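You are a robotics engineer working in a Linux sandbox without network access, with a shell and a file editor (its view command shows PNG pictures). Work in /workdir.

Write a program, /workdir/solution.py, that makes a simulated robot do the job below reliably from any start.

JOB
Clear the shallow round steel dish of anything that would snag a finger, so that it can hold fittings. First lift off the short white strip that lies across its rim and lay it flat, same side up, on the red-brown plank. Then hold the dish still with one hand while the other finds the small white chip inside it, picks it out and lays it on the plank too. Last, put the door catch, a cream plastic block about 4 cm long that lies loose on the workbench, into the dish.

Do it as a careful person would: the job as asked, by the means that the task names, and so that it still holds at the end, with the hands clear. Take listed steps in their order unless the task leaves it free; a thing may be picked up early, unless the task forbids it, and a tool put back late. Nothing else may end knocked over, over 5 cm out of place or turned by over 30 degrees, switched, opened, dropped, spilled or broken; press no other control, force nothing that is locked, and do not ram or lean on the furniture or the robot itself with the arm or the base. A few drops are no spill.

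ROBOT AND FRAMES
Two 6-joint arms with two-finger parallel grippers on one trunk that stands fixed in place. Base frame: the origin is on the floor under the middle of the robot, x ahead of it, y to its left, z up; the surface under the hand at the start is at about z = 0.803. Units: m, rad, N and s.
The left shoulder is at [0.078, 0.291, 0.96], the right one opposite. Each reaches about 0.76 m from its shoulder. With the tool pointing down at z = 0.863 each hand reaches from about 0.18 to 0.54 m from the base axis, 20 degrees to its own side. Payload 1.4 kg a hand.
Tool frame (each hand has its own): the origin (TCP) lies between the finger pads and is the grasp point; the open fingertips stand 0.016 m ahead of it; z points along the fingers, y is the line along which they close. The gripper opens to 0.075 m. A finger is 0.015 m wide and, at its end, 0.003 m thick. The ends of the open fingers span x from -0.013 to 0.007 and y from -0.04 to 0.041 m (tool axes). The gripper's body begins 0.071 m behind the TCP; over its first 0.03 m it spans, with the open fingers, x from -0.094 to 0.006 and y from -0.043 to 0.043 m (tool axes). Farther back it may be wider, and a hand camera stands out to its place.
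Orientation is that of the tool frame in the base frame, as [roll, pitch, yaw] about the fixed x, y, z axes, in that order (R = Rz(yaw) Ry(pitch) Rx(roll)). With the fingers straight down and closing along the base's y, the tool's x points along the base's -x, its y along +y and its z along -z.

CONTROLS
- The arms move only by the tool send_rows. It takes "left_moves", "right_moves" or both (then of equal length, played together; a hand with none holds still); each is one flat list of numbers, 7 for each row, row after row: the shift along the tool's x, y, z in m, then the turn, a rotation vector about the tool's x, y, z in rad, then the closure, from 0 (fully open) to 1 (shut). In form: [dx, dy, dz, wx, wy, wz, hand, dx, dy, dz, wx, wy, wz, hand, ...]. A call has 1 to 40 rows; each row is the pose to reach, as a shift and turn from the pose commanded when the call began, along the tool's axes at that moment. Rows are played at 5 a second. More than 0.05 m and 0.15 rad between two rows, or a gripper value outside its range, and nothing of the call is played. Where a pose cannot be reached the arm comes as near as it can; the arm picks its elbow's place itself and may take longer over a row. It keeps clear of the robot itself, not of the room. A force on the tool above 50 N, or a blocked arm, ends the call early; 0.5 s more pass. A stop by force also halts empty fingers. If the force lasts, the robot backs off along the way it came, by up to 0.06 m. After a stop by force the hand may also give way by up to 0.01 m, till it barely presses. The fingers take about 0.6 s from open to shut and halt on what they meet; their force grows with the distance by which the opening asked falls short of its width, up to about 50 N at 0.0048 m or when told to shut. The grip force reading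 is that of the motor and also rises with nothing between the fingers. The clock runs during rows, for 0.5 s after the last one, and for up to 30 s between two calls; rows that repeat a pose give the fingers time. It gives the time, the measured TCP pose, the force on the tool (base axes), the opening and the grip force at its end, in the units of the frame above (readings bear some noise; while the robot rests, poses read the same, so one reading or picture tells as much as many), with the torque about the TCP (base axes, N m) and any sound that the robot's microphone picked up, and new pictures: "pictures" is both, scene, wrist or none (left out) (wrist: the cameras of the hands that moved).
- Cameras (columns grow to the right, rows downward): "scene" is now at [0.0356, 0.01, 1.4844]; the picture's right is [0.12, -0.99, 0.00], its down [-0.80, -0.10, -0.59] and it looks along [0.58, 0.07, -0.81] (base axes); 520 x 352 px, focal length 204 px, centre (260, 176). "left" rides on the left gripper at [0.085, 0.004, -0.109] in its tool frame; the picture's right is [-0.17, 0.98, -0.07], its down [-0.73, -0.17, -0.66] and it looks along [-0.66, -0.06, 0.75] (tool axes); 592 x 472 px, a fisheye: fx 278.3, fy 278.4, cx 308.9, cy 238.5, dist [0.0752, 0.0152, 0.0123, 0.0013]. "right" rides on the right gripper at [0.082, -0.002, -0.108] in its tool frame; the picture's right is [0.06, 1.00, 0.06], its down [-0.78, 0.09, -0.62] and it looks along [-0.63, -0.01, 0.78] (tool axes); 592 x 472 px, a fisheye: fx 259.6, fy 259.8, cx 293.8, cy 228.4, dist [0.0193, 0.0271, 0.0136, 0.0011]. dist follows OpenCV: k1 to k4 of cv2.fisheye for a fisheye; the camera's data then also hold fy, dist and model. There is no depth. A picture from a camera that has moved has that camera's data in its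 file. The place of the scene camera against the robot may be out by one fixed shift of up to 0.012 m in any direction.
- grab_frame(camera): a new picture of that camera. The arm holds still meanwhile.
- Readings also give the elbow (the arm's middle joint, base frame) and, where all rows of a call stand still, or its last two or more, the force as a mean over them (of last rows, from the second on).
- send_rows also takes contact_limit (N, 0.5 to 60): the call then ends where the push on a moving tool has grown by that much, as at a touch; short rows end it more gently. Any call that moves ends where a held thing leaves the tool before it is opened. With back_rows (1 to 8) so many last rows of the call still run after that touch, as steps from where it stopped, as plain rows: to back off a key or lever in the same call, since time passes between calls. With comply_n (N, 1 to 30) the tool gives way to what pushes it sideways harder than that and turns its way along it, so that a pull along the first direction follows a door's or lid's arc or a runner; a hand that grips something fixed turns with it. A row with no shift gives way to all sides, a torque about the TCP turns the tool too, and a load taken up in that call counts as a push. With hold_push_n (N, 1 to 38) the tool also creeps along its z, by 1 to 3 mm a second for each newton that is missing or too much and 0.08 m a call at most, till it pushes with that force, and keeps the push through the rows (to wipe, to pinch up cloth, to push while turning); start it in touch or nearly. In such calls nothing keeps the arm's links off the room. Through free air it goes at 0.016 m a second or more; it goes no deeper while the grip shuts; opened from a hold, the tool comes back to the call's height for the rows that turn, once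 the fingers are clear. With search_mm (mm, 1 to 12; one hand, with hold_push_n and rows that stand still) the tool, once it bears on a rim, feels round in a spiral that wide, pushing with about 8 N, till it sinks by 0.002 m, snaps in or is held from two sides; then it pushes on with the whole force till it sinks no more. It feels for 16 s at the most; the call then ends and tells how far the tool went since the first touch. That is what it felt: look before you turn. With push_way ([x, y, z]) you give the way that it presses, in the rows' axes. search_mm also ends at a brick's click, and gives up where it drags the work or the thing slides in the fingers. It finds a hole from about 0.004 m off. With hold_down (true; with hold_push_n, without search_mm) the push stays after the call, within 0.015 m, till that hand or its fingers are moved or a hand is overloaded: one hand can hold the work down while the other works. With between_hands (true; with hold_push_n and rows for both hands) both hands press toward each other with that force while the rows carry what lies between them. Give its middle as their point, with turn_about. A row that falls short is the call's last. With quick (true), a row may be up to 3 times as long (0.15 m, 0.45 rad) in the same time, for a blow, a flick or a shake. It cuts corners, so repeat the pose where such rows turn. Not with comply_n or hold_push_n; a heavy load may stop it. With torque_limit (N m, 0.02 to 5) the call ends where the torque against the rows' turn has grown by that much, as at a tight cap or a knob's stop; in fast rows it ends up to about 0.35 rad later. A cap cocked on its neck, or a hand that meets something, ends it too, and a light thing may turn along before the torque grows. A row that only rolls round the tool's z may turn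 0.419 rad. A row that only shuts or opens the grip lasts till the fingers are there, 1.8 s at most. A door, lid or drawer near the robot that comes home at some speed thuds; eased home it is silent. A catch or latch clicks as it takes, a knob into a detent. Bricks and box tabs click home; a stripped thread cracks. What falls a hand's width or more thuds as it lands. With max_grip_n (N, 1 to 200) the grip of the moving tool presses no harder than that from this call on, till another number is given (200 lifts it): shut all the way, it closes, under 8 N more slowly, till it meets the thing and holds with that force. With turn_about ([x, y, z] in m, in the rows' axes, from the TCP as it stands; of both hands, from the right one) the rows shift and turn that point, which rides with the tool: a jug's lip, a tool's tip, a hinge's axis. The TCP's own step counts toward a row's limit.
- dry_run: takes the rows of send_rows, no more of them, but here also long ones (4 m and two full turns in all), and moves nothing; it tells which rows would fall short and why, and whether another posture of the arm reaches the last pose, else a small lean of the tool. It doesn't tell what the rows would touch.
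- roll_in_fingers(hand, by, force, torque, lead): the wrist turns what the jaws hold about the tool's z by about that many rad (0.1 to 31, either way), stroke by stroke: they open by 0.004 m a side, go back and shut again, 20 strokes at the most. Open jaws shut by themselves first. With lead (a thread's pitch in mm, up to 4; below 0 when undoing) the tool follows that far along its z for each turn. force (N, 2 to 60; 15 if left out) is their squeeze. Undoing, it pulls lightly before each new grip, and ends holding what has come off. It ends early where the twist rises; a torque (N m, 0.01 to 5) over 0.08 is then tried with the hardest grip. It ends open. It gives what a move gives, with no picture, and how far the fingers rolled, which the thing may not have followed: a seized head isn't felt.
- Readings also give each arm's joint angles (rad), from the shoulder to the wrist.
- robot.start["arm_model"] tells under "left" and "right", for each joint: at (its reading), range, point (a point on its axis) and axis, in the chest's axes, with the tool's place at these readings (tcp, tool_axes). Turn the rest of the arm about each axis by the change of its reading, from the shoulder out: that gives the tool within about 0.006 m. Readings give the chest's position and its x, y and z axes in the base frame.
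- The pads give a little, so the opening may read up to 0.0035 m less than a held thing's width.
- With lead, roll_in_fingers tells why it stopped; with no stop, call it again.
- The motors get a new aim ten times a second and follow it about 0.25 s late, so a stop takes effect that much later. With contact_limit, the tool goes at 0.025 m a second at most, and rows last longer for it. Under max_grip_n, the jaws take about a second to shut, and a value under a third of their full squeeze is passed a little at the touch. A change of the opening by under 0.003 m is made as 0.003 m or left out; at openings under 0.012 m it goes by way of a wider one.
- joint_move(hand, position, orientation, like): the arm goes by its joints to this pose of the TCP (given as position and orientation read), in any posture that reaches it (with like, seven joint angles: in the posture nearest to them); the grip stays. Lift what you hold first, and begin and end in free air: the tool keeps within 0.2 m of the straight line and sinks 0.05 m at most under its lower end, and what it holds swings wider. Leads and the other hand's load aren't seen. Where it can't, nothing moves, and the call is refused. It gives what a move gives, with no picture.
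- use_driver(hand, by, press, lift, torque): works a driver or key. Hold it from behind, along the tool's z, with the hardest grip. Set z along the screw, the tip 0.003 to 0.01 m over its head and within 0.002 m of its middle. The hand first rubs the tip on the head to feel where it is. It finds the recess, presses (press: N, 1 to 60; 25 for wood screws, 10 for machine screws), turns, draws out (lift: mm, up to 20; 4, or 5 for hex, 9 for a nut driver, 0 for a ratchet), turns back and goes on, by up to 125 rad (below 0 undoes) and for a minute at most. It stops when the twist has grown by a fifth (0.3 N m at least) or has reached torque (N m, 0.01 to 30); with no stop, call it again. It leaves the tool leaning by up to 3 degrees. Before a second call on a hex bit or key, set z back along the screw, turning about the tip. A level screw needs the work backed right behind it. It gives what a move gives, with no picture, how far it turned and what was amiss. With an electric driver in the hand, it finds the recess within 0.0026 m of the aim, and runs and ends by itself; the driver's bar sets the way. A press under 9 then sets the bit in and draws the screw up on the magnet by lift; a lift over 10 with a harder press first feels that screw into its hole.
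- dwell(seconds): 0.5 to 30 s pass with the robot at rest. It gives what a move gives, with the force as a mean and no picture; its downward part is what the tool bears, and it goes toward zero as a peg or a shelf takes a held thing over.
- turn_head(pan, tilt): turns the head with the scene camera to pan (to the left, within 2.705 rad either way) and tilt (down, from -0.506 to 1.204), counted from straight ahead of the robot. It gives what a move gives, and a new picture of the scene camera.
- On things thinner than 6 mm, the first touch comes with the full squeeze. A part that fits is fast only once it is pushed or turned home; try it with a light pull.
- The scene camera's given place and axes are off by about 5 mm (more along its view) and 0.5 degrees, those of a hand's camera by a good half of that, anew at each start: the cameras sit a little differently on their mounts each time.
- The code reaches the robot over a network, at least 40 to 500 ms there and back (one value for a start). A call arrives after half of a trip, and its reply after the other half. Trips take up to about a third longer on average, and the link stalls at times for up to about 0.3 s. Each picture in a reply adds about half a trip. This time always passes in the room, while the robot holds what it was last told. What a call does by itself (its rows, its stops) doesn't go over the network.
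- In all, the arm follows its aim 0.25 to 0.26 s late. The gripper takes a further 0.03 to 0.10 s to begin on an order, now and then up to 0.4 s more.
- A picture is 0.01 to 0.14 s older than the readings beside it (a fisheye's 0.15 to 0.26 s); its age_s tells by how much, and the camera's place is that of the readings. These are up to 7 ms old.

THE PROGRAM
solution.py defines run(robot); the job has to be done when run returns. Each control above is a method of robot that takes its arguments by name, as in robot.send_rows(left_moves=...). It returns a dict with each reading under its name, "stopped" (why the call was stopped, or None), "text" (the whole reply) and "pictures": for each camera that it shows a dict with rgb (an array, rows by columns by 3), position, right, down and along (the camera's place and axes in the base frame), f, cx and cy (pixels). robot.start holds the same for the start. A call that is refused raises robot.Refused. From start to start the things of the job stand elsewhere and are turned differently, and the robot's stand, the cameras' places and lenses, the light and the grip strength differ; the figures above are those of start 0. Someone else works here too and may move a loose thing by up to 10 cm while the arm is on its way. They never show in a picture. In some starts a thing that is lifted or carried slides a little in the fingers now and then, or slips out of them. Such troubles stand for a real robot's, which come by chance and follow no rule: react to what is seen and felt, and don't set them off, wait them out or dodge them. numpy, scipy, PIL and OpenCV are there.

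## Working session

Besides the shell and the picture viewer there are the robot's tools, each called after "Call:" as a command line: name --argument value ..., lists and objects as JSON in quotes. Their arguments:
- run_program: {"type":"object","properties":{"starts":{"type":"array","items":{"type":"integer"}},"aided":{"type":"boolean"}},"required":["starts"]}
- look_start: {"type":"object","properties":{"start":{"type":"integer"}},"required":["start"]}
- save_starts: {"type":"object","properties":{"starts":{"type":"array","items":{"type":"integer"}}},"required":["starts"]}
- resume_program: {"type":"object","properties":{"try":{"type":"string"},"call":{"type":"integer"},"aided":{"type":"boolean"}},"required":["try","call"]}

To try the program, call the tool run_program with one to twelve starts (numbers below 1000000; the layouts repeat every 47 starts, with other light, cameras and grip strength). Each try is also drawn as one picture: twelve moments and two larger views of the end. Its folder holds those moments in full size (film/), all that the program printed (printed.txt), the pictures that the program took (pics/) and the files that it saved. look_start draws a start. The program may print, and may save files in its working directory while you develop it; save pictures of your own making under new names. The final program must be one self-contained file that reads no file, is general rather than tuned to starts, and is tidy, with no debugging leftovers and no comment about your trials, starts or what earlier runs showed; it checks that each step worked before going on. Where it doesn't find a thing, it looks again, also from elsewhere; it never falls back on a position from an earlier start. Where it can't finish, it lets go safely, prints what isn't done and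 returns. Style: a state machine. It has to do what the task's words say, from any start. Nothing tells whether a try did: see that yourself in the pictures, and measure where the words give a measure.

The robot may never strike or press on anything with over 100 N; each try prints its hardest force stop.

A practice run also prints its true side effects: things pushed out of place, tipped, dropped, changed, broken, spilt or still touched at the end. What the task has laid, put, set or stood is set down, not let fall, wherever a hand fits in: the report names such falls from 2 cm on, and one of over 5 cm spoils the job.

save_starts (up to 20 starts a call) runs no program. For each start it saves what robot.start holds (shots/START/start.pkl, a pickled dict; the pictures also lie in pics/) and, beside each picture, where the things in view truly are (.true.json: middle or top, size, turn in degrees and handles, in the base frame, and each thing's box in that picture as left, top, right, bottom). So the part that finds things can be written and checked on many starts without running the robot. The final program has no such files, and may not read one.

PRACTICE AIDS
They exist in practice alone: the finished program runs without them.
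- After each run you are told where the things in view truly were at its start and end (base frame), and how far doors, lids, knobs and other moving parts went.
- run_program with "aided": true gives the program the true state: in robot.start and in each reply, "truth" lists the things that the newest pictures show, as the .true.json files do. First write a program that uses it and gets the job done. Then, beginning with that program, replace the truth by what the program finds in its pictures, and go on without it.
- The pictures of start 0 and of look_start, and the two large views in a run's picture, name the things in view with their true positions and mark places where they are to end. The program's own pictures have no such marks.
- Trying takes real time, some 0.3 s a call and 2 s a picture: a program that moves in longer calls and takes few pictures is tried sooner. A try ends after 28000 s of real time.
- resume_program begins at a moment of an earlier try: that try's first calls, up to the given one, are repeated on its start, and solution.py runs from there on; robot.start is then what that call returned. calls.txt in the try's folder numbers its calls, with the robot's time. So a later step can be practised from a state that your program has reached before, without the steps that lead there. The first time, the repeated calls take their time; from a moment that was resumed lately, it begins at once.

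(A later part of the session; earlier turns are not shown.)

```bash
cd /workdir && cat parts/10_geometry.py parts/20_calibration.py
```

```text
"""Clear the steel dish (strip, then chip, onto the plank) and put the door catch into it.

The arms' readings are some degrees off, so the program first calibrates them against the
stains of the bench top and goes on doing so with every picture.  Things are found by fitting
their outlines to the pictures, and grasps are chosen among the poses that the arm reaches with
the hand clear of all else.  A state machine (Job) runs the steps and checks each of them.
"""
import copy
import itertools
from collections import Counter, namedtuple

import cv2
import numpy as np
from scipy import ndimage, sparse
from scipy.spatial.transform import Rotation

HANDS = ("left", "right")
SIDE = {"left": 1.0, "right": -1.0}
UP = np.array([0.0, 0.0, 1.0])
DEG = np.pi / 180
FULL_OPENING = 0.075


# ---------------------------------------------------------------- geometry

def turn(vector):
    return cv2.Rodrigues(np.asarray(vector, float))[0]


def turn_vector(matrix):
    return Rotation.from_matrix(matrix).as_rotvec()


def nearest_rotation(matrix):
    u, _, vt = np.linalg.svd(np.asarray(matrix, float))
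    return u @ vt


def length_of(vectors):
    return np.sqrt(np.einsum("...i,...i", vectors, vectors))


def unit(vectors):
    return vectors / (length_of(vectors)[..., None] + 1e-12)


def heading(yaw):
    return np.stack([np.cos(yaw), np.sin(yaw), np.zeros_like(yaw)], -1)


def angle_about(axis, start, end):
    level = np.sum(start * end, -1) - (start @ axis) * (end @ axis)
    return np.arctan2(np.cross(start, end) @ axis, level)


def combinations(*ranges):
    """Every combination of the given values, as one array for each."""
    return [values.ravel() for values in np.meshgrid(*ranges, indexing="ij")]


def degrees(first, last, step):
    return np.arange(first, last + step / 2, step) * DEG


def wrap(angle, period=2 * np.pi):
    return (angle + period / 2) % period - period / 2


def at_height(xy, z):
    xy = np.asarray(xy, float)[..., :2]
    return np.concatenate([xy, np.full(xy.shape[:-1] + (1,), z)], -1)


def flat_distance(a, b):
    return float(np.hypot(a[0] - b[0], a[1] - b[1]))


def tool_axes(yaw, tilt=0.0, lean=0.0):
    """Fingers down, their tips swung ahead by tilt and to the left by lean, all turned by yaw."""
    angles = np.stack(np.broadcast_arrays(yaw, lean, -np.asarray(tilt)), -1)
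    return Rotation.from_euler("ZXY", angles).as_matrix() * [-1, 1, -1]


def tool_angles(axes):
    yaw, lean, back = Rotation.from_matrix(axes * [-1, 1, -1]).as_euler("ZXY")
    return np.array([yaw, -back, lean])


class Kinematics:
    """One arm as a chain of six joints."""

    USED = [0, 1, 3, 4, 5, 6]
    LINK_MASS = np.array([0.0, 1.2, 0.85, 0.46, 0.35, 0.7])

    def __init__(self, start, hand):
        model = start["arm_model"][hand]
        chest, axes = np.array(start["chest position"]), np.array(start["chest axes"])
        self.zero = np.array(model["at"])[self.USED]
        self.low, self.high = np.array(model["range"])[self.USED].T
        self.points = np.array(model["point"])[self.USED] @ axes + chest
        self.axes = unit(np.array(model["axis"])[self.USED] @ axes)
        self.tcp = np.array(model["tcp"]) @ axes + chest
        self.tool = nearest_rotation((np.array(model["tool_axes"]) @ axes).T)
        straight_elbow = self.zero[2] - angle_about(self.axes[1], *np.diff(self.points[1:4], axis=0))
        self.low[2] = max(self.low[2], straight_elbow + 0.1)

    def moved(self, shift, turning):
        """The same arm with its base shifted and turned."""
        arm, base, rot = copy.copy(self), self.points[0], turn(turning)
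        arm.points, arm.tcp = [(point - base) @ rot.T + base + shift for point in (self.points, self.tcp)]
        arm.axes, arm.tool = self.axes @ rot.T, rot @ self.tool
        return arm

    def chain(self, q):
        """Tool position and axes, and a point on and the direction of each joint's axis."""
        rot, shift = np.eye(3), np.zeros(3)
        points, axes = np.empty((6, 3)), np.empty((6, 3))
        for i in range(6):
            points[i], axes[i] = rot @ self.points[i] + shift, rot @ self.axes[i]
            rot = rot @ turn(self.axes[i] * (q[i] - self.zero[i]))
            shift = points[i] - rot @ self.points[i]
        return rot @ self.tcp + shift, rot @ self.tool, points, axes

    def pose(self, q):
        return self.chain(q)[:2]

    def gravity_torque(self, q):
        tcp, tool, points, axes = self.chain(q)
        middles = np.vstack([(points[:-1] + points[1:]) / 2, tcp + tool @ [-0.04, 0, -0.09]])
        lever = middles[None] - points[:, None]
        moment = lever[..., 0] * axes[:, 1:2] - lever[..., 1] * axes[:, 0:1]
        return 9.81 * np.triu(moment) @ self.LINK_MASS

    def bearing_to(self, point):
        return np.arctan2(point[1] - self.points[0, 1], point[0] - self.points[0, 0])

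    def inverse(self, positions, tools):
        """Joint angles for many poses at once; one that is too far is drawn in at its own height."""
        base, shoulder, elbow, hinge, on_swivel, on_roll = self.points
        vertical, across, _, _, swivel, roll = self.axes
        wrist = on_roll + roll * ((on_swivel - on_roll) @ roll)
        turned = Rotation.from_matrix(tools @ self.tool.T)
        wrists = positions + turned.apply(wrist - self.tcp) - base
        swing = angle_about(vertical, wrist - base, wrists)
        back = Rotation.from_rotvec(-np.outer(swing, vertical))
        turned = back * turned
        rolls = turned.apply(roll)
        pitch = angle_about(across, roll, rolls)
        swivel_now = angle_about(swivel, across, roll)
        swivelled = np.sign(swivel_now) * np.arccos(np.clip(rolls @ across, -1, 1)) - swivel_now
        rolled = angle_about(roll, turned.inv().apply(across), across)
        span = (back.apply(wrists) + base - shoulder
                + Rotation.from_rotvec(np.outer(pitch, across)).apply(hinge - wrist))
        upper, fore = elbow - shoulder, hinge - elbow
        cosine = (np.sum(span ** 2, -1) - upper @ upper - fore @ fore) / 2
        cosine /= np.linalg.norm(upper) * np.linalg.norm(fore)
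        bent = np.arccos(np.clip(cosine, -1, 1)) - angle_about(across, upper, fore)
        bent = np.maximum(bent, self.low[2] + 0.16 - self.zero[2])
        reach = upper + Rotation.from_rotvec(np.outer(bent, across)).apply(fore)
        level = np.sqrt(np.maximum(length_of(reach) ** 2 - span[:, 2] ** 2, 0))
        raised = angle_about(across, reach, unit(at_height(span, 0)) * level[:, None] + span * UP)
        return wrap(self.zero + np.stack([swing, raised, bent, pitch - raised - bent, swivelled, rolled], -1))

    def correction(self, q, position, tool, damping):
        """The small change of the joints that brings the tool toward a pose close by."""
        tcp, axes_now, points, axes = self.chain(q)
        error = np.append(position - tcp, 0.2 * turn_vector(tool @ axes_now.T))
        jacobian = np.vstack([np.cross(axes, tcp - points).T, 0.2 * axes.T])
        return np.linalg.solve(jacobian.T @ jacobian + damping * np.eye(6), jacobian.T @ error)

    def read(self, reply, hand):
        """The motors' angles; the pose reading is finer than theirs, so it polishes them."""
        tool = Rotation.from_euler("xyz", reply[hand + "_orientation"]).as_matrix()
        q = np.array(reply[hand + "_joint angles"])[self.USED]
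        return q + self.correction(q, np.array(reply[hand + "_position"]), tool, 0.001)


# Sections of a finger in the tool frame: z, back x, front x, thickness.
FINGER = np.array([(0.016, -0.005, 0.002, 0.003), (0.010, -0.012, 0.004, 0.004),
                   (0.000, -0.019, 0.006, 0.0055), (-0.010, -0.025, 0.006, 0.0075),
                   (-0.020, -0.033, 0.006, 0.0105), (-0.040, -0.055, 0.006, 0.019),
                   (-0.055, -0.092, 0.006, 0.024), (-0.075, -0.094, 0.006, 0.024)])
TIP_CORNERS = np.array([(0.0065, 0, 0.0172), (-0.004, 0, 0.0172)])
# Boxes in the tool frame: the fingers' ends and roots, the body, the wrist, the camera on its bar.
HAND_BOXES = np.array([[(-0.035, -0.02, -0.02), (0.007, 0.02, 0.017)],
                       [(-0.094, -0.03, -0.07), (0.007, 0.03, -0.02)],
                       [(-0.094, -0.045, -0.1), (0.006, 0.045, -0.068)],
                       [(-0.08, -0.035, -0.27), (-0.01, 0.035, -0.09)],
                       [(0.0, -0.02, -0.15), (0.115, 0.02, -0.1)]])
BOX_CORNERS = np.array([list(itertools.product(*box.T)) for box in HAND_BOXES])


def hand_parts(opening):
    """Corner points (tool frame) of the convex parts of a hand: fingers, body, wrist, camera."""
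    fingers = [[(x, side * (opening / 2 + y), z) for z, back, front, thick in FINGER
                for x in (back, front) for y in (0, thick)] for side in (-1, 1)]
    return [*np.array(fingers), *BOX_CORNERS[2:]]


def hand_points(opening):
    """Points on a hand in the tool frame, for one opening or many, and which belong to the fingers."""
    heights = 0.017 - 0.09 * np.linspace(0, 1, 16) ** 1.5
    sections = zip(heights, *(np.interp(-heights, -FINGER[:, 0], FINGER[:, k]) for k in (1, 3)))
    finger = np.array([(x, y, z) for z, back, thick in sections
                       for x, y in ((back, thick), (0.0065, thick), (0.0065, 0))])
    boxes = [np.stack(combinations(*np.linspace(low, high, 3).T), -1) for low, high in HAND_BOXES[2:4]]
    camera = np.stack(combinations((-0.016, 0.016), (-0.016, 0, 0.016), (-0.032, -0.016, 0)), -1)
    camera = camera @ turn([0, -41 * DEG, 0]).T + (0.084, 0, -0.109)
    points = np.vstack([finger, finger * [1, -1, 1], *boxes, camera])
    spread = np.zeros_like(points)
    spread[:2 * len(finger), 1] = np.repeat([0.5, -0.5], len(finger))
    return points + np.multiply.outer(opening, spread), spread[:, 1] != 0


def posed(points, positions, tools):
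    """Points of the tool frame in each of many poses."""
    return positions[:, None] + points @ tools.transpose(0, 2, 1)


def tip_drop(tools):
    """How far the fingertips reach below the tool's origin."""
    return -np.min(tools[..., 2, :] @ TIP_CORNERS.T, -1)


def hand_drop(tools, opening):
    """How far any part of the hand reaches below the tool's origin."""
    return -np.min(tools[..., 2, :] @ hand_points(opening)[0].T, -1)


class View:
    """A picture with its lens and the camera's pose, which the calibration keeps up to date."""

    def __init__(self, name, picture):
        self.name = name
        self.rgb = np.ascontiguousarray(picture["rgb"])
        self.given_position = np.array(picture["position"], float)
        self.given_axes = nearest_rotation(
            np.transpose([picture["right"], picture["down"], picture["along"]]))
        self.position, self.axes = self.given_position, self.given_axes
        self.focal = np.array([picture["f"], picture.get("fy", picture["f"])])
        self.centre = np.array([picture["cx"], picture["cy"]])
        self.fisheye = np.array(picture["dist"]) if picture.get("model") == "fisheye" else None
        self.logs = np.log(cv2.GaussianBlur(self.rgb.astype(np.float32), (0, 0), 0.6) + 10)
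        self.free = self.field()
        self.joints = self.loads = self.play = self.opening = self.tool_pose = None

    def field(self):
        """1 where the picture shows something: all but its border and a fisheye's black corners."""
        dark = (cv2.blur(self.rgb.max(2), (3, 3)) < 8).astype(np.uint8)
        labels = cv2.connectedComponents(dark)[1]
        corners = np.isin(labels, labels[[0, 0, -1, -1], [0, -1, 0, -1]]) & (dark > 0)
        return cv2.erode((~corners).astype(np.uint8), np.ones((7, 7), np.uint8), borderValue=0)

    def hide(self, corners, margin):
        """Mark the picture of a convex body as showing nothing of the bench."""
        corners = ((corners[:, None] + corners[None]) / 2).reshape(-1, 3)
        corners = corners[unit(corners - self.position) @ self.axes[:, 2] > 0.05]
        if len(corners) > 2:
            hull = cv2.convexHull(np.round(self.project(corners)).astype(np.int32))
            cv2.fillConvexPoly(self.free, hull, 0)
            cv2.polylines(self.free, [hull], True, 0, 2 * margin)

    def bend(self, angle):
        return angle * np.polyval(np.append(self.fisheye[::-1], 1.0), angle * angle)

    def project(self, points):
        local = (np.asarray(points) - self.position) @ self.axes
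        if self.fisheye is None:
            return local[..., :2] / np.maximum(local[..., 2:], 1e-3) * self.focal + self.centre
        off_axis = np.hypot(local[..., 0], local[..., 1]) + 1e-12
        gain = self.bend(np.arctan2(off_axis, local[..., 2])) / off_axis
        return local[..., :2] * gain[..., None] * self.focal + self.centre

    def bearing(self, pixels):
        """Unit rays in the camera's own axes."""
        flat = (np.asarray(pixels, float) - self.centre) / self.focal
        radius = np.linalg.norm(flat, axis=-1, keepdims=True) + 1e-12
        if self.fisheye is None:
            angle = np.arctan(radius)
        else:
            table = np.linspace(0, 1.7, 600)
            angle = np.interp(radius, self.bend(table), table)
        return np.concatenate([flat * np.sin(angle) / radius, np.cos(angle)], -1)

    def sees(self, points):
        return sample(self.free, self.project(points), cv2.INTER_NEAREST) > 0


def sample(image, pixels, method=cv2.INTER_LINEAR):
    """The image's values at pixels given in an array of any shape."""
    shape = pixels.shape[:-1]
    flat = np.clip(pixels, -9, 9000).astype(np.float32).reshape(-1, 2)
    padded = np.resize(flat, (len(flat) // 256 + 1, 256, 2))
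    values = cv2.remap(image, padded, None, method, borderMode=cv2.BORDER_REPLICATE)
    return values.reshape((-1,) + image.shape[2:])[:len(flat)].reshape(shape + image.shape[2:])


def blur(image, sigma):
    return cv2.GaussianBlur(image, (0, 0), sigma)


def has_usual_tint(logs, among, sigma):
    """Where an image has the tint of most of the given part of it, as the bare bench does."""
    tint = blur(-np.diff(logs, axis=-1), sigma)
    return np.all(np.abs(tint - np.median(tint[among], 0)) < (0.13, 0.25), -1)


class Grid:
    """A level raster on which pictures are drawn as from straight above: rows along x, columns along y."""

    def __init__(self, low, high, step):
        self.low, self.step = np.array(low[:2], float), step
        self.xy = np.stack(np.meshgrid(np.arange(low[0], high[0], step),
                                       np.arange(low[1], high[1], step), indexing="ij"), -1)

    def draw(self, view, z):
        """The logarithms of red, green and blue, and where they are valid."""
        pixels = view.project(at_height(self.xy, z))
        return sample(view.logs, pixels), sample(view.free, pixels, cv2.INTER_NEAREST) > 0

    def place(self, cells):
        return self.low + np.asarray(cells) * self.step

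    def cell(self, xy):
        return (np.asarray(xy)[..., :2] - self.low) / self.step


# ------------------------------------------------------------- calibration

# The outline of a finger's end as its own camera sees it: x, y beyond the opening, z.
FINGER_OUTLINE = np.array([(-27, 0.8, -10), (-21, 0.8, 0), (-15, 0.8, 10), (-5, 0.8, 17), (4, 1.3, 17),
                           (6, 4.1, 15), (6, 5.0, 10), (6, 6.6, 0), (6, 8.6, -10)]) / 1000


def find_fingertip(views, side):
    """A point of one finger (tool frame) and the ray on which the hand's camera shows it."""
    view = views[-1]
    outline = (FINGER_OUTLINE + [0, view.opening / 2, 0]) * [1, side, 1]
    position, tool = view.tool_pose
    corners = view.project(outline @ tool.T + position)
    length = np.append(0, np.cumsum(np.linalg.norm(np.diff(corners, axis=0), axis=1)))
    along = np.linspace(0, length[-1], 50)
    line = np.stack([np.interp(along, length, corners[:, k]) for k in (0, 1)], -1)
    outward = unit(np.gradient(line, axis=0))[:, ::-1] * [1, -1]
    outward *= np.sign(np.sum(outward * (line - line.mean(0))))
    reds = [blur(v.rgb[..., 0].astype(np.float32), 0.7) for v in views]
    shift = np.zeros(2)
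    for reach, step in ((30, 1.0), (1.5, 0.15)):
        offsets = np.arange(-reach, reach + step / 2, step)
        shifts = shift + np.array(list(itertools.product(offsets, offsets)))
        at, score = line + shifts[:, None], 0
        for red in reds:
            outside, inside = sample(red, at + 1.2 * outward), sample(red, at - 1.2 * outward)
            if step >= 1:
                score = score + np.clip(np.log((outside + 15) / (inside + 15)), -0.25, 0.25).mean(1)
            else:
                score = score + np.sqrt(np.maximum(outside - inside, 0)).mean(1)
        shift = shifts[np.argmax(score)]
    anchor = outline[2:7].mean(0)
    return anchor, view.bearing(view.project(tool @ anchor + position) + shift)


class Texture:
    """The fine pattern of the bare bench top, as one view shows it."""

    GRID = Grid((0.18, -0.6), (0.82, 0.55), 0.0015)
    HALF_PATCH = 12

    def __init__(self, view, z):
        self.z, self.position, self.axes = z, view.position, view.axes
        logs, valid = self.GRID.draw(view, z)
        height = max(view.position[2] - z, 0.001)
        squared = np.sum((self.GRID.xy - view.position[:2]) ** 2, -1) + height ** 2
        valid &= squared / height / view.focal[0] < 0.007
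        if valid.any():
            valid &= has_usual_tint(logs, valid, 2.5)
        grey = logs[..., :2].mean(-1)
        self.pattern = blur(grey, 1.2) - blur(grey, 6)
        size = 2 * self.HALF_PATCH + 9
        self.valid = cv2.erode(valid.astype(np.uint8), np.ones((size, size), np.uint8), borderValue=0)
        spots = cv2.goodFeaturesToTrack(np.clip(self.pattern, -0.1, 0.1), 160, 0.003, 14,
                                        mask=self.valid, blockSize=9)
        self.spots = np.zeros((0, 2), int) if spots is None else spots[:, 0, ::-1].astype(int)

    def fits(self, view, z):
        moved = np.linalg.norm(view.position - self.position) + abs(z - self.z)
        return moved + 0.25 * np.linalg.norm(view.axes - self.axes) < 0.003

    def shared_spots(self, other):
        return self.spots[other.valid[tuple(self.spots.T)] > 0]

    def rays(self, cells):
        return unit(at_height(self.GRID.place(cells), self.z) - self.position) @ self.axes

    def match(self, other, reach):
        """Rays, in each camera's axes, to the spots that both textures show; or None."""
        half, wide = self.HALF_PATCH, self.HALF_PATCH + reach
        padded, pairs = np.pad(other.pattern, wide), []
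        for row, col in self.shared_spots(other)[:70]:
            fit = cv2.matchTemplate(padded[row:row + 2 * wide + 1, col:col + 2 * wide + 1],
                                    self.pattern[row - half:row + half + 1, col - half:col + half + 1],
                                    cv2.TM_CCOEFF_NORMED)
            i, j = np.unravel_index(fit.argmax(), fit.shape)
            if fit[i, j] < 0.7 or min(i, j) == 0 or max(i, j) == 2 * reach:
                continue
            top = fit[i - 1:i + 2, j - 1:j + 2]
            slope = np.array([top[2, 1] - top[0, 1], top[1, 2] - top[1, 0]]) / 2
            skew = (top[0, 0] + top[2, 2] - top[0, 2] - top[2, 0]) / 4
            bow = np.array([[top[0, 1] + top[2, 1] - 2 * top[1, 1], skew],
                            [skew, top[1, 0] + top[1, 2] - 2 * top[1, 1]]])
            if np.linalg.eigvalsh(bow)[1] < -0.02:
                offset = np.array([i, j]) - reach - np.linalg.solve(bow, slope)
                pairs.append((row, col, row + offset[0], col + offset[1]))
        if len(pairs) < 7:
            return None
        pairs = np.array(pairs)
        agree = cv2.findHomography(pairs[:, :2].copy(), pairs[:, 2:].copy(), cv2.RANSAC, 1.2)[1]
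        pairs = pairs[agree.ravel() > 0]
        return (self.rays(pairs[:, :2]), other.rays(pairs[:, 2:])) if len(pairs) >= 7 else None


ArmErrors = namedtuple("ArmErrors", "offsets give base camera")


class Calibration:
    """Least squares for the bench's height and the errors of the arms and of the cameras' mounts."""

    SCENE = slice(1, 7)
    FIRST = {"left": 7, "right": 31}
    SHARED = 55
    # Six values each for an arm's joint offsets, its give under the loads, its base and its camera.
    ARM_MEAN = np.r_[np.array([0, 0.1, 0, 0, 0, 0, -0.14, -0.04, 0.06, 0.42, 0.55, 0.12]) * DEG,
                     0, 0, 0, 0, -0.9 * DEG, 0, np.zeros(6)]
    ARM_SPREAD = np.r_[np.array([0.5, 0.4, 0.35, 2, 2, 2.2, 0.02, 0.02, 0.02, 0.12, 0.3, 0.05]) * DEG,
                       0.005, 0.0015, 0.001, 0.25 * DEG, 0.5 * DEG, 0.1 * DEG, [0.003] * 3, [0.3 * DEG] * 3]
    LOADED_JOINTS = [0, 1, 1, 3, 4, 4]
    PLAY = np.array([0.06, 0.04, 0.015, 0.07, 0.06, 0.06]) * DEG

    def __init__(self, start):
        self.nominal = {hand: Kinematics(start, hand) for hand in HANDS}
        self.mean = np.r_[0.8, np.zeros(6), self.ARM_MEAN, self.ARM_MEAN]
        self.spread = np.r_[0.008, [0.008] * 3, [0.4 * DEG] * 3, self.ARM_SPREAD, self.ARM_SPREAD]
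        self.values = self.mean.copy()
        self.mounts = {}
        for hand in HANDS:
            view = View(hand, start["pictures"][hand])
            tool = Rotation.from_euler("xyz", start[hand + "_orientation"]).as_matrix()
            self.mounts[hand] = (tool.T @ (view.position - start[hand + "_position"]), tool.T @ view.axes)
        self.views, self.textures, self.matches, self.fingertips = [], {}, {}, {}

    @property
    def bench_z(self):
        return self.values[0]

    def of_arm(self, hand):
        return ArmErrors(*self.values[self.FIRST[hand]:self.FIRST[hand] + 24].reshape(4, 6))

    def joint_error(self, hand, loads):
        """What has to be added to the motors' angles to get the true ones."""
        errors = self.of_arm(hand)
        return errors.offsets + np.bincount(self.LOADED_JOINTS, errors.give * loads, 6)

    def model(self, hand):
        base = self.of_arm(hand).base
        return self.nominal[hand].moved(base[:3], base[3:])

    def mount(self, hand):
        """The hand camera's position and axes in the tool frame."""
        (position, axes), error = self.mounts[hand], self.of_arm(hand).camera
        return position + error[:3], turn(error[3:]) @ axes

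    def place(self, view, play=0.0):
        """Set the view's pose.  Returns how it shifts and turns with the shared values and its own."""
        shared = np.zeros((6, self.SHARED))
        if view.name == "scene":
            view.position = view.given_position + self.values[self.SCENE][:3]
            view.axes = turn(self.values[self.SCENE][3:]) @ view.given_axes
            shared[:, self.SCENE] = np.eye(6)
            return shared, np.zeros((6, 6))
        joints = view.joints + self.joint_error(view.name, view.loads) + play
        tcp, tool, points, axes = self.model(view.name).chain(joints)
        offset, mounted = self.mount(view.name)
        view.position, view.axes = tcp + tool @ offset, tool @ mounted
        view.tool_pose, view.play = (tcp, tool), play
        by_joint = np.vstack([np.cross(axes, view.position - points).T, axes.T])
        by_base = np.eye(6)
        by_base[:3, 3:] = np.cross(np.eye(3), view.position - points[0]).T
        first = self.FIRST[view.name]
        shared[:, first:first + 24] = np.hstack(
            [by_joint, by_joint[:, self.LOADED_JOINTS] * view.loads, by_base, np.kron(np.eye(2), tool)])
        return shared, by_joint

    def texture(self, index):
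        view = self.views[index]
        if index not in self.textures or not self.textures[index].fits(view, self.bench_z):
            self.textures[index] = Texture(view, self.bench_z)
        return self.textures[index]

    def add(self, view):
        """Take a view into the calibration.  Returns the number of spots that tie it to others."""
        self.views.append(view)
        self.values, self.mean = np.r_[self.values, np.zeros(6)], np.r_[self.mean, np.zeros(6)]
        self.spread = np.r_[self.spread, self.PLAY]
        index = len(self.views) - 1
        if self.ties(view.name) < 300:
            self.tie(index, 22)
        return self.tie(index, 6)

    def ties(self, name):
        return sum(len(rays[0]) for pair, rays in self.matches.items() if self.views[pair[0]].name == name)

    def tie(self, index, reach):
        own = self.texture(index)
        others = sorted((k for k in self.textures if k != index and (k, index) not in self.matches),
                        key=lambda k: (self.views[k].name != "scene", -len(own.shared_spots(self.textures[k]))))
        self.matches = {pair: rays for pair, rays in self.matches.items() if pair[0] != index}
        count = 0
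        for other in others[:5]:
            rays = own.match(self.texture(other), reach)
            if rays is not None:
                self.matches[index, other] = rays
                count += len(rays[0])
        self.solve((30, 10, 4, 2, 2) if reach > 10 else (6, 2, 2))
        return count

    def see_fingers(self, hand):
        views = [v for v in self.views if v.name == hand and v.opening > FULL_OPENING - 0.001][-6:]
        for _ in range(2):
            self.fingertips[hand] = [find_fingertip(views, side) for side in (-1, 1)]
            self.solve((20, 4, 2))

    def spot_misfit(self, origin, ray, other_origin, other_ray, z, weight):
        """How far two rays to one spot land apart, as an angle, so that no scale is favoured."""
        def landing(start, way):
            return start[:, :2] + way[:, :2] * (z - start[:, 2:]) / way[:, 2:]
        gap = landing(origin, ray) - landing(other_origin, other_ray)
        return np.einsum("nij,nj->ni", weight, gap) / (origin[:, 2:] + other_origin[:, 2:] - 2 * z)

    def spot_equations(self):
        """The spots' misfits, and their slopes by each view's shift and turn and by the bench's height."""
        z, origins, rays, indices = self.bench_z, [], [], []
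        scatter = np.eye(2) * 0.0002 ** 2
        for end in (0, 1):
            index = np.concatenate([np.full(len(r[0]), pair[end]) for pair, r in self.matches.items()])
            ray = np.vstack([r[end] @ self.views[pair[end]].axes.T for pair, r in self.matches.items()])
            origin = np.array([view.position for view in self.views])[index]
            across, slant = 0.001 * (origin[:, 2] - z) / ray[:, 2], ray[:, :2] / ray[:, 2:]
            scatter = scatter + across[:, None, None] ** 2 * (np.eye(2) + slant[:, None] * slant[:, :, None])
            indices.append(index), rays.append(ray), origins.append(origin)
        heights = origins[0][:, 2] + origins[1][:, 2] - 2 * z
        weight = np.linalg.inv(np.linalg.cholesky(scatter)) * heights[:, None, None]
        state = [origins[0], rays[0], origins[1], rays[1], z]
        misfit, tiny = self.spot_misfit(*state, weight), 1e-6
        changes = [(4, tiny, np.full(len(misfit), 6 * len(self.views)))]
        for end, (k, axis) in itertools.product((0, 1), enumerate(np.eye(3) * tiny)):
            changes.append((2 * end, axis, 6 * indices[end] + k))
            changes.append((2 * end + 1, np.cross(axis, rays[end]), 6 * indices[end] + 3 + k))
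        slopes = [(self.spot_misfit(*state[:k], state[k] + change, *state[k + 1:], weight) - misfit).ravel()
                  for k, change, _ in changes]
        columns = np.concatenate([np.repeat(column, 2) for _, _, column in changes])
        rows = np.tile(np.arange(misfit.size), len(changes))
        return misfit.ravel(), sparse.csr_matrix((np.concatenate(slopes) / tiny, (rows, columns)),
                                                 (misfit.size, 6 * len(self.views) + 1))

    def place_all(self):
        """Set every view's pose.  Returns the slopes of the poses and the bench's height by the values."""
        slopes = np.zeros((6 * len(self.views) + 1, len(self.values)))
        slopes[-1, 0] = 1
        for k, view in enumerate(self.views):
            rows, own = slice(6 * k, 6 * k + 6), slice(self.SHARED + 6 * k, self.SHARED + 6 * k + 6)
            slopes[rows, :self.SHARED], slopes[rows, own] = self.place(view, self.values[own])
        return slopes

    def solve(self, tolerances):
        for tolerance in tolerances:
            chain = self.place_all()
            normal, pull = np.diag(self.spread ** -2), (self.values - self.mean) / self.spread ** 2
            if self.matches:
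                misfit, slopes = self.spot_equations()
                weighted = sparse.diags(0.3 / (1 + (misfit / tolerance) ** 2)) @ slopes
                normal += chain.T @ ((slopes.T @ weighted) @ chain)
                pull += chain.T @ (weighted.T @ misfit)
            for hand, tips in self.fingertips.items():
                position, axes = self.mount(hand)
                part = slice(self.FIRST[hand] + 18, self.FIRST[hand] + 24)
                for point, seen in tips:
                    way, seen = unit(point - position), axes @ seen
                    by_shift = (np.eye(3) - np.outer(way, way)) / np.linalg.norm(point - position)
                    slopes = np.hstack([by_shift, np.cross(np.eye(3), seen).T]) / 0.002
                    normal[part, part] += slopes.T @ slopes
                    pull[part] += slopes.T @ (seen - way) / 0.002
            self.values = self.values - np.linalg.solve(normal, pull)
        self.place_all()
```

```bash
cd /workdir && cat parts/30_things.py
```

```text
# ------------------------------------------------------------------ things

class Thing:
    """Something on the bench, found by the step in one colour cue along its outline.

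    foot is the height of its underside's middle above the bench, and slope the rise along its
    length; cue weighs the logarithms of red, green and blue; contrast is the step that counts
    in full; slack is how far off a searched outline may be.
    """

    def __init__(self, name, size, cue, contrast, slack):
        self.name, self.usual, self.size = name, np.array(size), np.array(size)
        self.cue, self.contrast, self.slack = np.array(cue, np.float32), contrast, slack
        self.xy, self.yaw, self.foot, self.slope, self.inside = None, 0.0, 0.0, 0.0, None

    def at(self, xy, yaw=None, foot=None, inside=None, slope=0.0):
        moved = copy.copy(self)
        moved.xy, moved.inside, moved.slope = np.array(xy[:2], float), inside, slope
        moved.yaw = self.yaw if yaw is None else yaw
        moved.foot = self.foot if foot is None else foot
        return moved

    @property
    def top(self):
        return self.foot + self.size[2]

    @property
    def is_long(self):
        return self.size[0] > 4 * self.size[1]

    def local(self, points):
        """Level coordinates along and across the thing."""
        return (points[..., :2] - self.xy) @ turn([0, 0, self.yaw])[:2, :2]


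class Block(Thing):
    PER_SIDE = 10

    def yaws(self):
        period = np.pi / 2 if self.usual[0] == self.usual[1] else np.pi
        return np.linspace(0, period, int(period * self.size[0] / 2 / self.slack) + 1, endpoint=False)

    def outline(self, camera=None):
        """Points (z above the bench), outward normals, and the normals' share in length and width.

        They lie round the top; with a camera, at the foot of the sides that face it.
        """
        along = np.tile(np.linspace(-0.75, 0.75, self.PER_SIDE), 4)[:, None]
        normals = np.repeat([(1.0, 0), (0, 1), (-1, 0), (0, -1)], self.PER_SIDE, 0)
        axes = turn([0, 0, self.yaw])[:2, :2]
        points = (normals + along * normals[:, ::-1]) * self.size[:2] / 2 @ axes.T + self.xy
        points, outward = at_height(points, self.top), at_height(normals @ axes.T, 0.0)
        if camera is not None and self.size[2] > 0.01:
            points[np.sum((camera - points) * outward, -1) > 0, 2] = self.foot
        points[:, 2] += self.slope * self.local(points)[:, 0]
        return points, outward, np.abs(normals)

    def outline_height(self):
        return self.top if self.size[2] < 0.01 else self.top - self.size[2] / 2

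    def resize(self, change):
        self.size = self.size + np.append(change, 0)

    def distance(self, points):
        """Distance from points (z above the bench) to the block."""
        beyond = np.concatenate([np.abs(self.local(points)) - self.size[:2] / 2,
                                 points[..., 2:] - self.top], -1)
        return np.linalg.norm(np.maximum(beyond, 0), axis=-1) + np.minimum(beyond.max(-1), 0)

    def margin(self, points):
        """How far inside the block's outline points lie."""
        return np.min(self.size[:2] / 2 - np.abs(self.local(points)), -1)

    def body(self):
        """Points on the long edges (z above the bench)."""
        local = np.stack(combinations(np.linspace(-0.5, 0.5, 7), (-0.5, 0.5), (0, 1)), -1) * self.size
        return local @ turn([0, 0, self.yaw]).T + at_height(self.xy, self.foot)


class Dish(Thing):
    FLOOR = 0.004
    FLOOR_SHARE = 0.69
    SLANT = 30 * DEG

    @property
    def radius(self):
        return self.size[0] / 2

    def yaws(self):
        return [0.0]

    def outline(self, camera=None):
        outward = heading(np.linspace(0, 2 * np.pi, 48, endpoint=False))
        return at_height(self.xy, self.top) + outward * self.radius, outward, np.tile([1.0, 0], (48, 1))

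    def outline_height(self):
        return self.top

    def resize(self, change):
        self.size = self.size * (1 + change[0] / self.size[0])

    def distance(self, points):
        """Distance from points (z above the bench) to the dish's wall."""
        foot = np.array([self.FLOOR_SHARE * self.radius, self.foot + 0.002])
        wall = np.array([self.radius - 0.0015, self.top - 0.0015]) - foot
        offset = np.stack([np.linalg.norm(points[..., :2] - self.xy, axis=-1), points[..., 2]], -1) - foot
        along = np.clip(offset @ wall / (wall @ wall), 0, 1)
        return np.linalg.norm(offset - along[..., None] * wall, axis=-1) - 0.0015

    def margin(self, points):
        return self.radius - np.linalg.norm(points[..., :2] - self.xy, axis=-1)


PLANK = Block("plank", (0.372, 0.093, 0.0177), (1, -1, 0), 0.08, 0.006)
STRIP = Block("strip", (0.176, 0.020, 0.006), (0, 0, 1), 0.15, 0.004)
CHIP = Block("chip", (0.018, 0.018, 0.003), (0.1, 0.4, 0.5), 0.10, 0.0012)
CATCH = Block("door catch", (0.040, 0.019, 0.022), (-0.6, 0, 1), 0.25, 0.005)
DISH = Dish("dish", (0.130, 0.130, 0.036), (-1, 0, 1), 0.20, 0.005)


class Bench(dict):
    """The things by name, as they were last seen."""

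    def ground(self, points):
        """The height of the dish, the plank or the bare bench under points."""
        dish, plank = self[DISH.name], self[PLANK.name]
        wall = (1 - dish.FLOOR_SHARE) * dish.radius
        on_dish = np.interp(dish.margin(points), (0, 0.004, wall), (dish.top, dish.top, dish.FLOOR), left=0)
        return np.where(plank.margin(points) > 0, plank.top, on_dish)

    def rested(self, thing):
        """The thing as it rests on what lies under it."""
        if thing.name in (DISH.name, PLANK.name):
            return thing
        if thing.is_long:
            reach = np.linspace(0.002, thing.size[0] / 2, 40)
            ahead, behind = (self.ground(thing.xy + np.outer(way * reach, heading(thing.yaw)[:2])) for way in (1, -1))
            slopes = (ahead[:, None] - behind) / (reach[:, None] + reach)
            feet = behind + slopes * reach
            return thing.at(thing.xy, foot=feet.max(), slope=slopes.flat[feet.argmax()])
        dish = self[DISH.name]
        if dish.margin(thing.xy) > 0.01:
            return thing.at(thing.xy, foot=dish.FLOOR, inside=dish)
        plank = self[PLANK.name]
        return thing.at(thing.xy, foot=plank.top if plank.margin(thing.xy) > 0 else 0.0)


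class Clutter:
    """Whatever else is on the bench, from one picture.  What may be tall counts as tall."""

    GRID = Grid((0.1, -0.9), (1.1, 0.9), 0.005)
    HEIGHT = 0.16

    def __init__(self, view, bench_z, known):
        logs, valid = self.GRID.draw(view, bench_z)
        middle = valid & np.all(np.abs(self.GRID.xy - (0.5, 0)) < (0.15, 0.4), -1)
        bare = has_usual_tint(logs, middle, 0.7)
        lit = logs[..., 0] > np.median(logs[middle, 0]) - 0.4
        labels = ndimage.label(ndimage.binary_erosion(bare & lit & valid, iterations=3))[0]
        top = cv2.findNonZero((labels == np.bincount(labels[labels > 0]).argmax()).astype(np.uint8))
        valid &= cv2.fillConvexPoly(np.zeros(valid.shape, np.uint8), cv2.convexHull(top), 1) > 0
        for thing in known:
            valid &= thing.margin(self.GRID.xy) < -0.03
        labels = ndimage.label(~bare & valid)[0]
        large = (np.bincount(labels.ravel())[labels] * self.GRID.step ** 2 > 0.003) & (labels > 0)
        self.blobs = ndimage.binary_dilation(large, iterations=2).astype(np.uint8)
        self.camera = view.position - bench_z * UP
        tall = np.all([self.covers(at_height(self.GRID.xy, z)) for z in np.linspace(0, 0.09, 10)], 0)
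        self.gaps = cv2.distanceTransform((~tall).astype(np.uint8), cv2.DIST_L2, 5) * self.GRID.step

    def covers(self, points):
        """Whether the picture shows clutter at points (z above the bench)."""
        rays = points - self.camera
        cells = self.GRID.cell(self.camera - rays * self.camera[2] / rays[..., 2:])
        return sample(self.blobs, cells[..., ::-1], cv2.INTER_NEAREST) > 0

    def distance(self, points):
        """Distance from points (z above the bench) to the tall clutter."""
        aside = sample(self.gaps, self.GRID.cell(points)[..., ::-1])
        return np.hypot(aside, np.maximum(points[..., 2] - self.HEIGHT, 0))


def search(thing, views, bench_z, low, high, count=3):
    """The likeliest places of a thing between two corners, best first."""
    step = thing.slack / 1.5
    border = int((thing.size[0] * 0.71 + thing.slack) / step) + 2
    grid = Grid(np.subtract(low, border * step), np.add(high, border * step), step)
    rows, cols = np.array(grid.xy.shape[:2]) - 2 * border
    layers = []
    for view in views:
        logs, valid = grid.draw(view, bench_z + thing.outline_height())
        layers.append((blur(logs @ thing.cue, 0.7) / thing.contrast, valid))
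    best, best_yaw = np.full((rows, cols), -np.inf), np.zeros((rows, cols))
    for yaw in thing.yaws():
        points, outward, _ = thing.at((0, 0), yaw).outline()
        score = np.zeros((rows, cols), np.float32)
        for point, normal in zip(points[:, :2], outward[:, :2] * thing.slack):
            inner, outer = [np.s_[r:r + rows, c:c + cols] for r, c in
                            np.round(np.array([point - normal, point + normal]) / step).astype(int) + border]
            for cue, valid in layers:
                score += np.clip(cue[inner] - cue[outer], -0.5, 1.5) * (valid[inner] & valid[outer])
        best_yaw[score > best] = yaw
        best = np.maximum(best, score)
    found = []
    for _ in range(count):
        cell = np.array(np.unravel_index(best.argmax(), best.shape))
        found.append(thing.at(grid.place(cell + border), best_yaw[tuple(cell)], inside=thing.inside))
        cv2.circle(best, cell[::-1].tolist(), int(0.7 * thing.size[1] / step), -1e9, -1)
    return found


def edge_steps(thing, view, bench_z, reach):
    """For each outline point: where along its normal the cue steps down, how much, and if it is seen.

    A side that faces the camera may be lit or dark, so its upper and its lower edge are both tried.
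    """
    camera = view.position - bench_z * UP
    offsets, edges = np.linspace(-reach, reach, 21), []
    for points, outward, _ in (thing.outline(), thing.outline(camera)):
        rays = points - camera
        length = length_of(rays)
        grain = length / view.focal[0] / np.sqrt(1.001 - (np.sum(rays * outward, 1) / length) ** 2)
        half = np.clip(1.2 * grain, 0.4 * thing.slack, 0.3 * thing.size[1])[:, None]
        inner, outer = [points[:, None] + bench_z * UP + (offsets + sign * half)[..., None] * outward[:, None]
                        for sign in (-1, 1)]
        steps = (sample(view.logs, view.project(inner)) - sample(view.logs, view.project(outer))) @ thing.cue
        seen = view.sees(inner[:, 10]) & view.sees(outer[:, 10]) & (grain < 0.35 * thing.size[1])
        seen &= rays[:, 2] < -0.15 * length
        if thing.inside is not None:
            over_rim = points + rays * ((thing.inside.top - points[:, 2]) / rays[:, 2])[:, None]
            seen &= thing.inside.margin(over_rim) > 0.004
        pick = np.argmax(steps * np.exp(-0.5 * (offsets / reach) ** 2), 1)
        edges.append(np.array([offsets[pick], steps[np.arange(len(pick)), pick], seen, grain]))
    offset, step, seen, grain = np.where(edges[0][1] > edges[1][1], *edges)
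    return offset, np.clip(step / thing.contrast, 0, 1), seen > 0, grain


def fit(thing, views, bench_z):
    """Move and size a thing so that its outline lies on the edges in the views."""
    thing = copy.copy(thing)
    for reach in np.array([max(2.5, 0.08 * thing.size[0] / thing.slack), 2, 1.5, 1, 0.7]) * thing.slack:
        slopes, gaps, weights = [], [], []
        for view in views:
            offset, strength, seen, grain = edge_steps(thing, view, bench_z, reach)
            points, outward, share = thing.outline()
            spin = np.cross(points - at_height(thing.xy, 0), outward)[:, 2]
            slopes.append(np.column_stack([outward[:, :2], spin, share / 2]))
            gaps.append(offset)
            weights.append(seen * strength ** 2 / (grain ** 2 + 0.0007 ** 2))
        slopes, gaps, weights = np.vstack(slopes), np.concatenate(gaps), np.concatenate(weights)
        stiffness = np.r_[0.004, 0.004, 0.008 / thing.size[0], 0.025 * thing.usual[:2]] ** -2
        usual = np.r_[0, 0, 0, thing.usual[:2] - thing.size[:2]]
        change = np.zeros(5)
        for tolerance in (2 * reach, 0.5 * reach, 0.25 * reach):
            weighted = slopes.T * weights / (1 + ((gaps - slopes @ change) / tolerance) ** 2) ** 2
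            change = np.linalg.solve(weighted @ slopes + np.diag(stiffness), weighted @ gaps + stiffness * usual)
        thing.xy, thing.yaw = thing.xy + change[:2], thing.yaw + change[2]
        thing.resize(change[3:])
    return thing


def agreement(thing, views, bench_z):
    """How well the views bear out the outline (0 to 1), its worst quarter counting most; the share seen."""
    total, count = 0.0, 0
    for view in views:
        _, strength, seen, _ = edge_steps(thing, view, bench_z, 0.6 * thing.slack)
        total, count = total + strength ** 2 * seen, count + seen
    quarters = [part.sum() / number.sum() for part, number in zip(total.reshape(4, -1), count.reshape(4, -1))
                if number.sum() >= 3]
    if not quarters:
        return 0.0, 0.0
    odd_size = max(np.abs(thing.size / thing.usual - 1).max() - 0.11, 0)
    return (np.mean(quarters) + min(quarters)) / 2 - 6 * odd_size, float(np.mean(count > 0))


def rate(guess, views, bench_z):
    """The merit (0 to 1) of a guess once it is fitted, and the fitted thing."""
    fitted = fit(guess, views, bench_z)
    quality, seen = agreement(fitted, views, bench_z)
    return quality * min(1.0, seen / 0.7), fitted


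def candidates(thing, views, bench_z, low, high, count):
    return [rate(guess, views, bench_z) for guess in search(thing, views, bench_z, low, high, count)]
```

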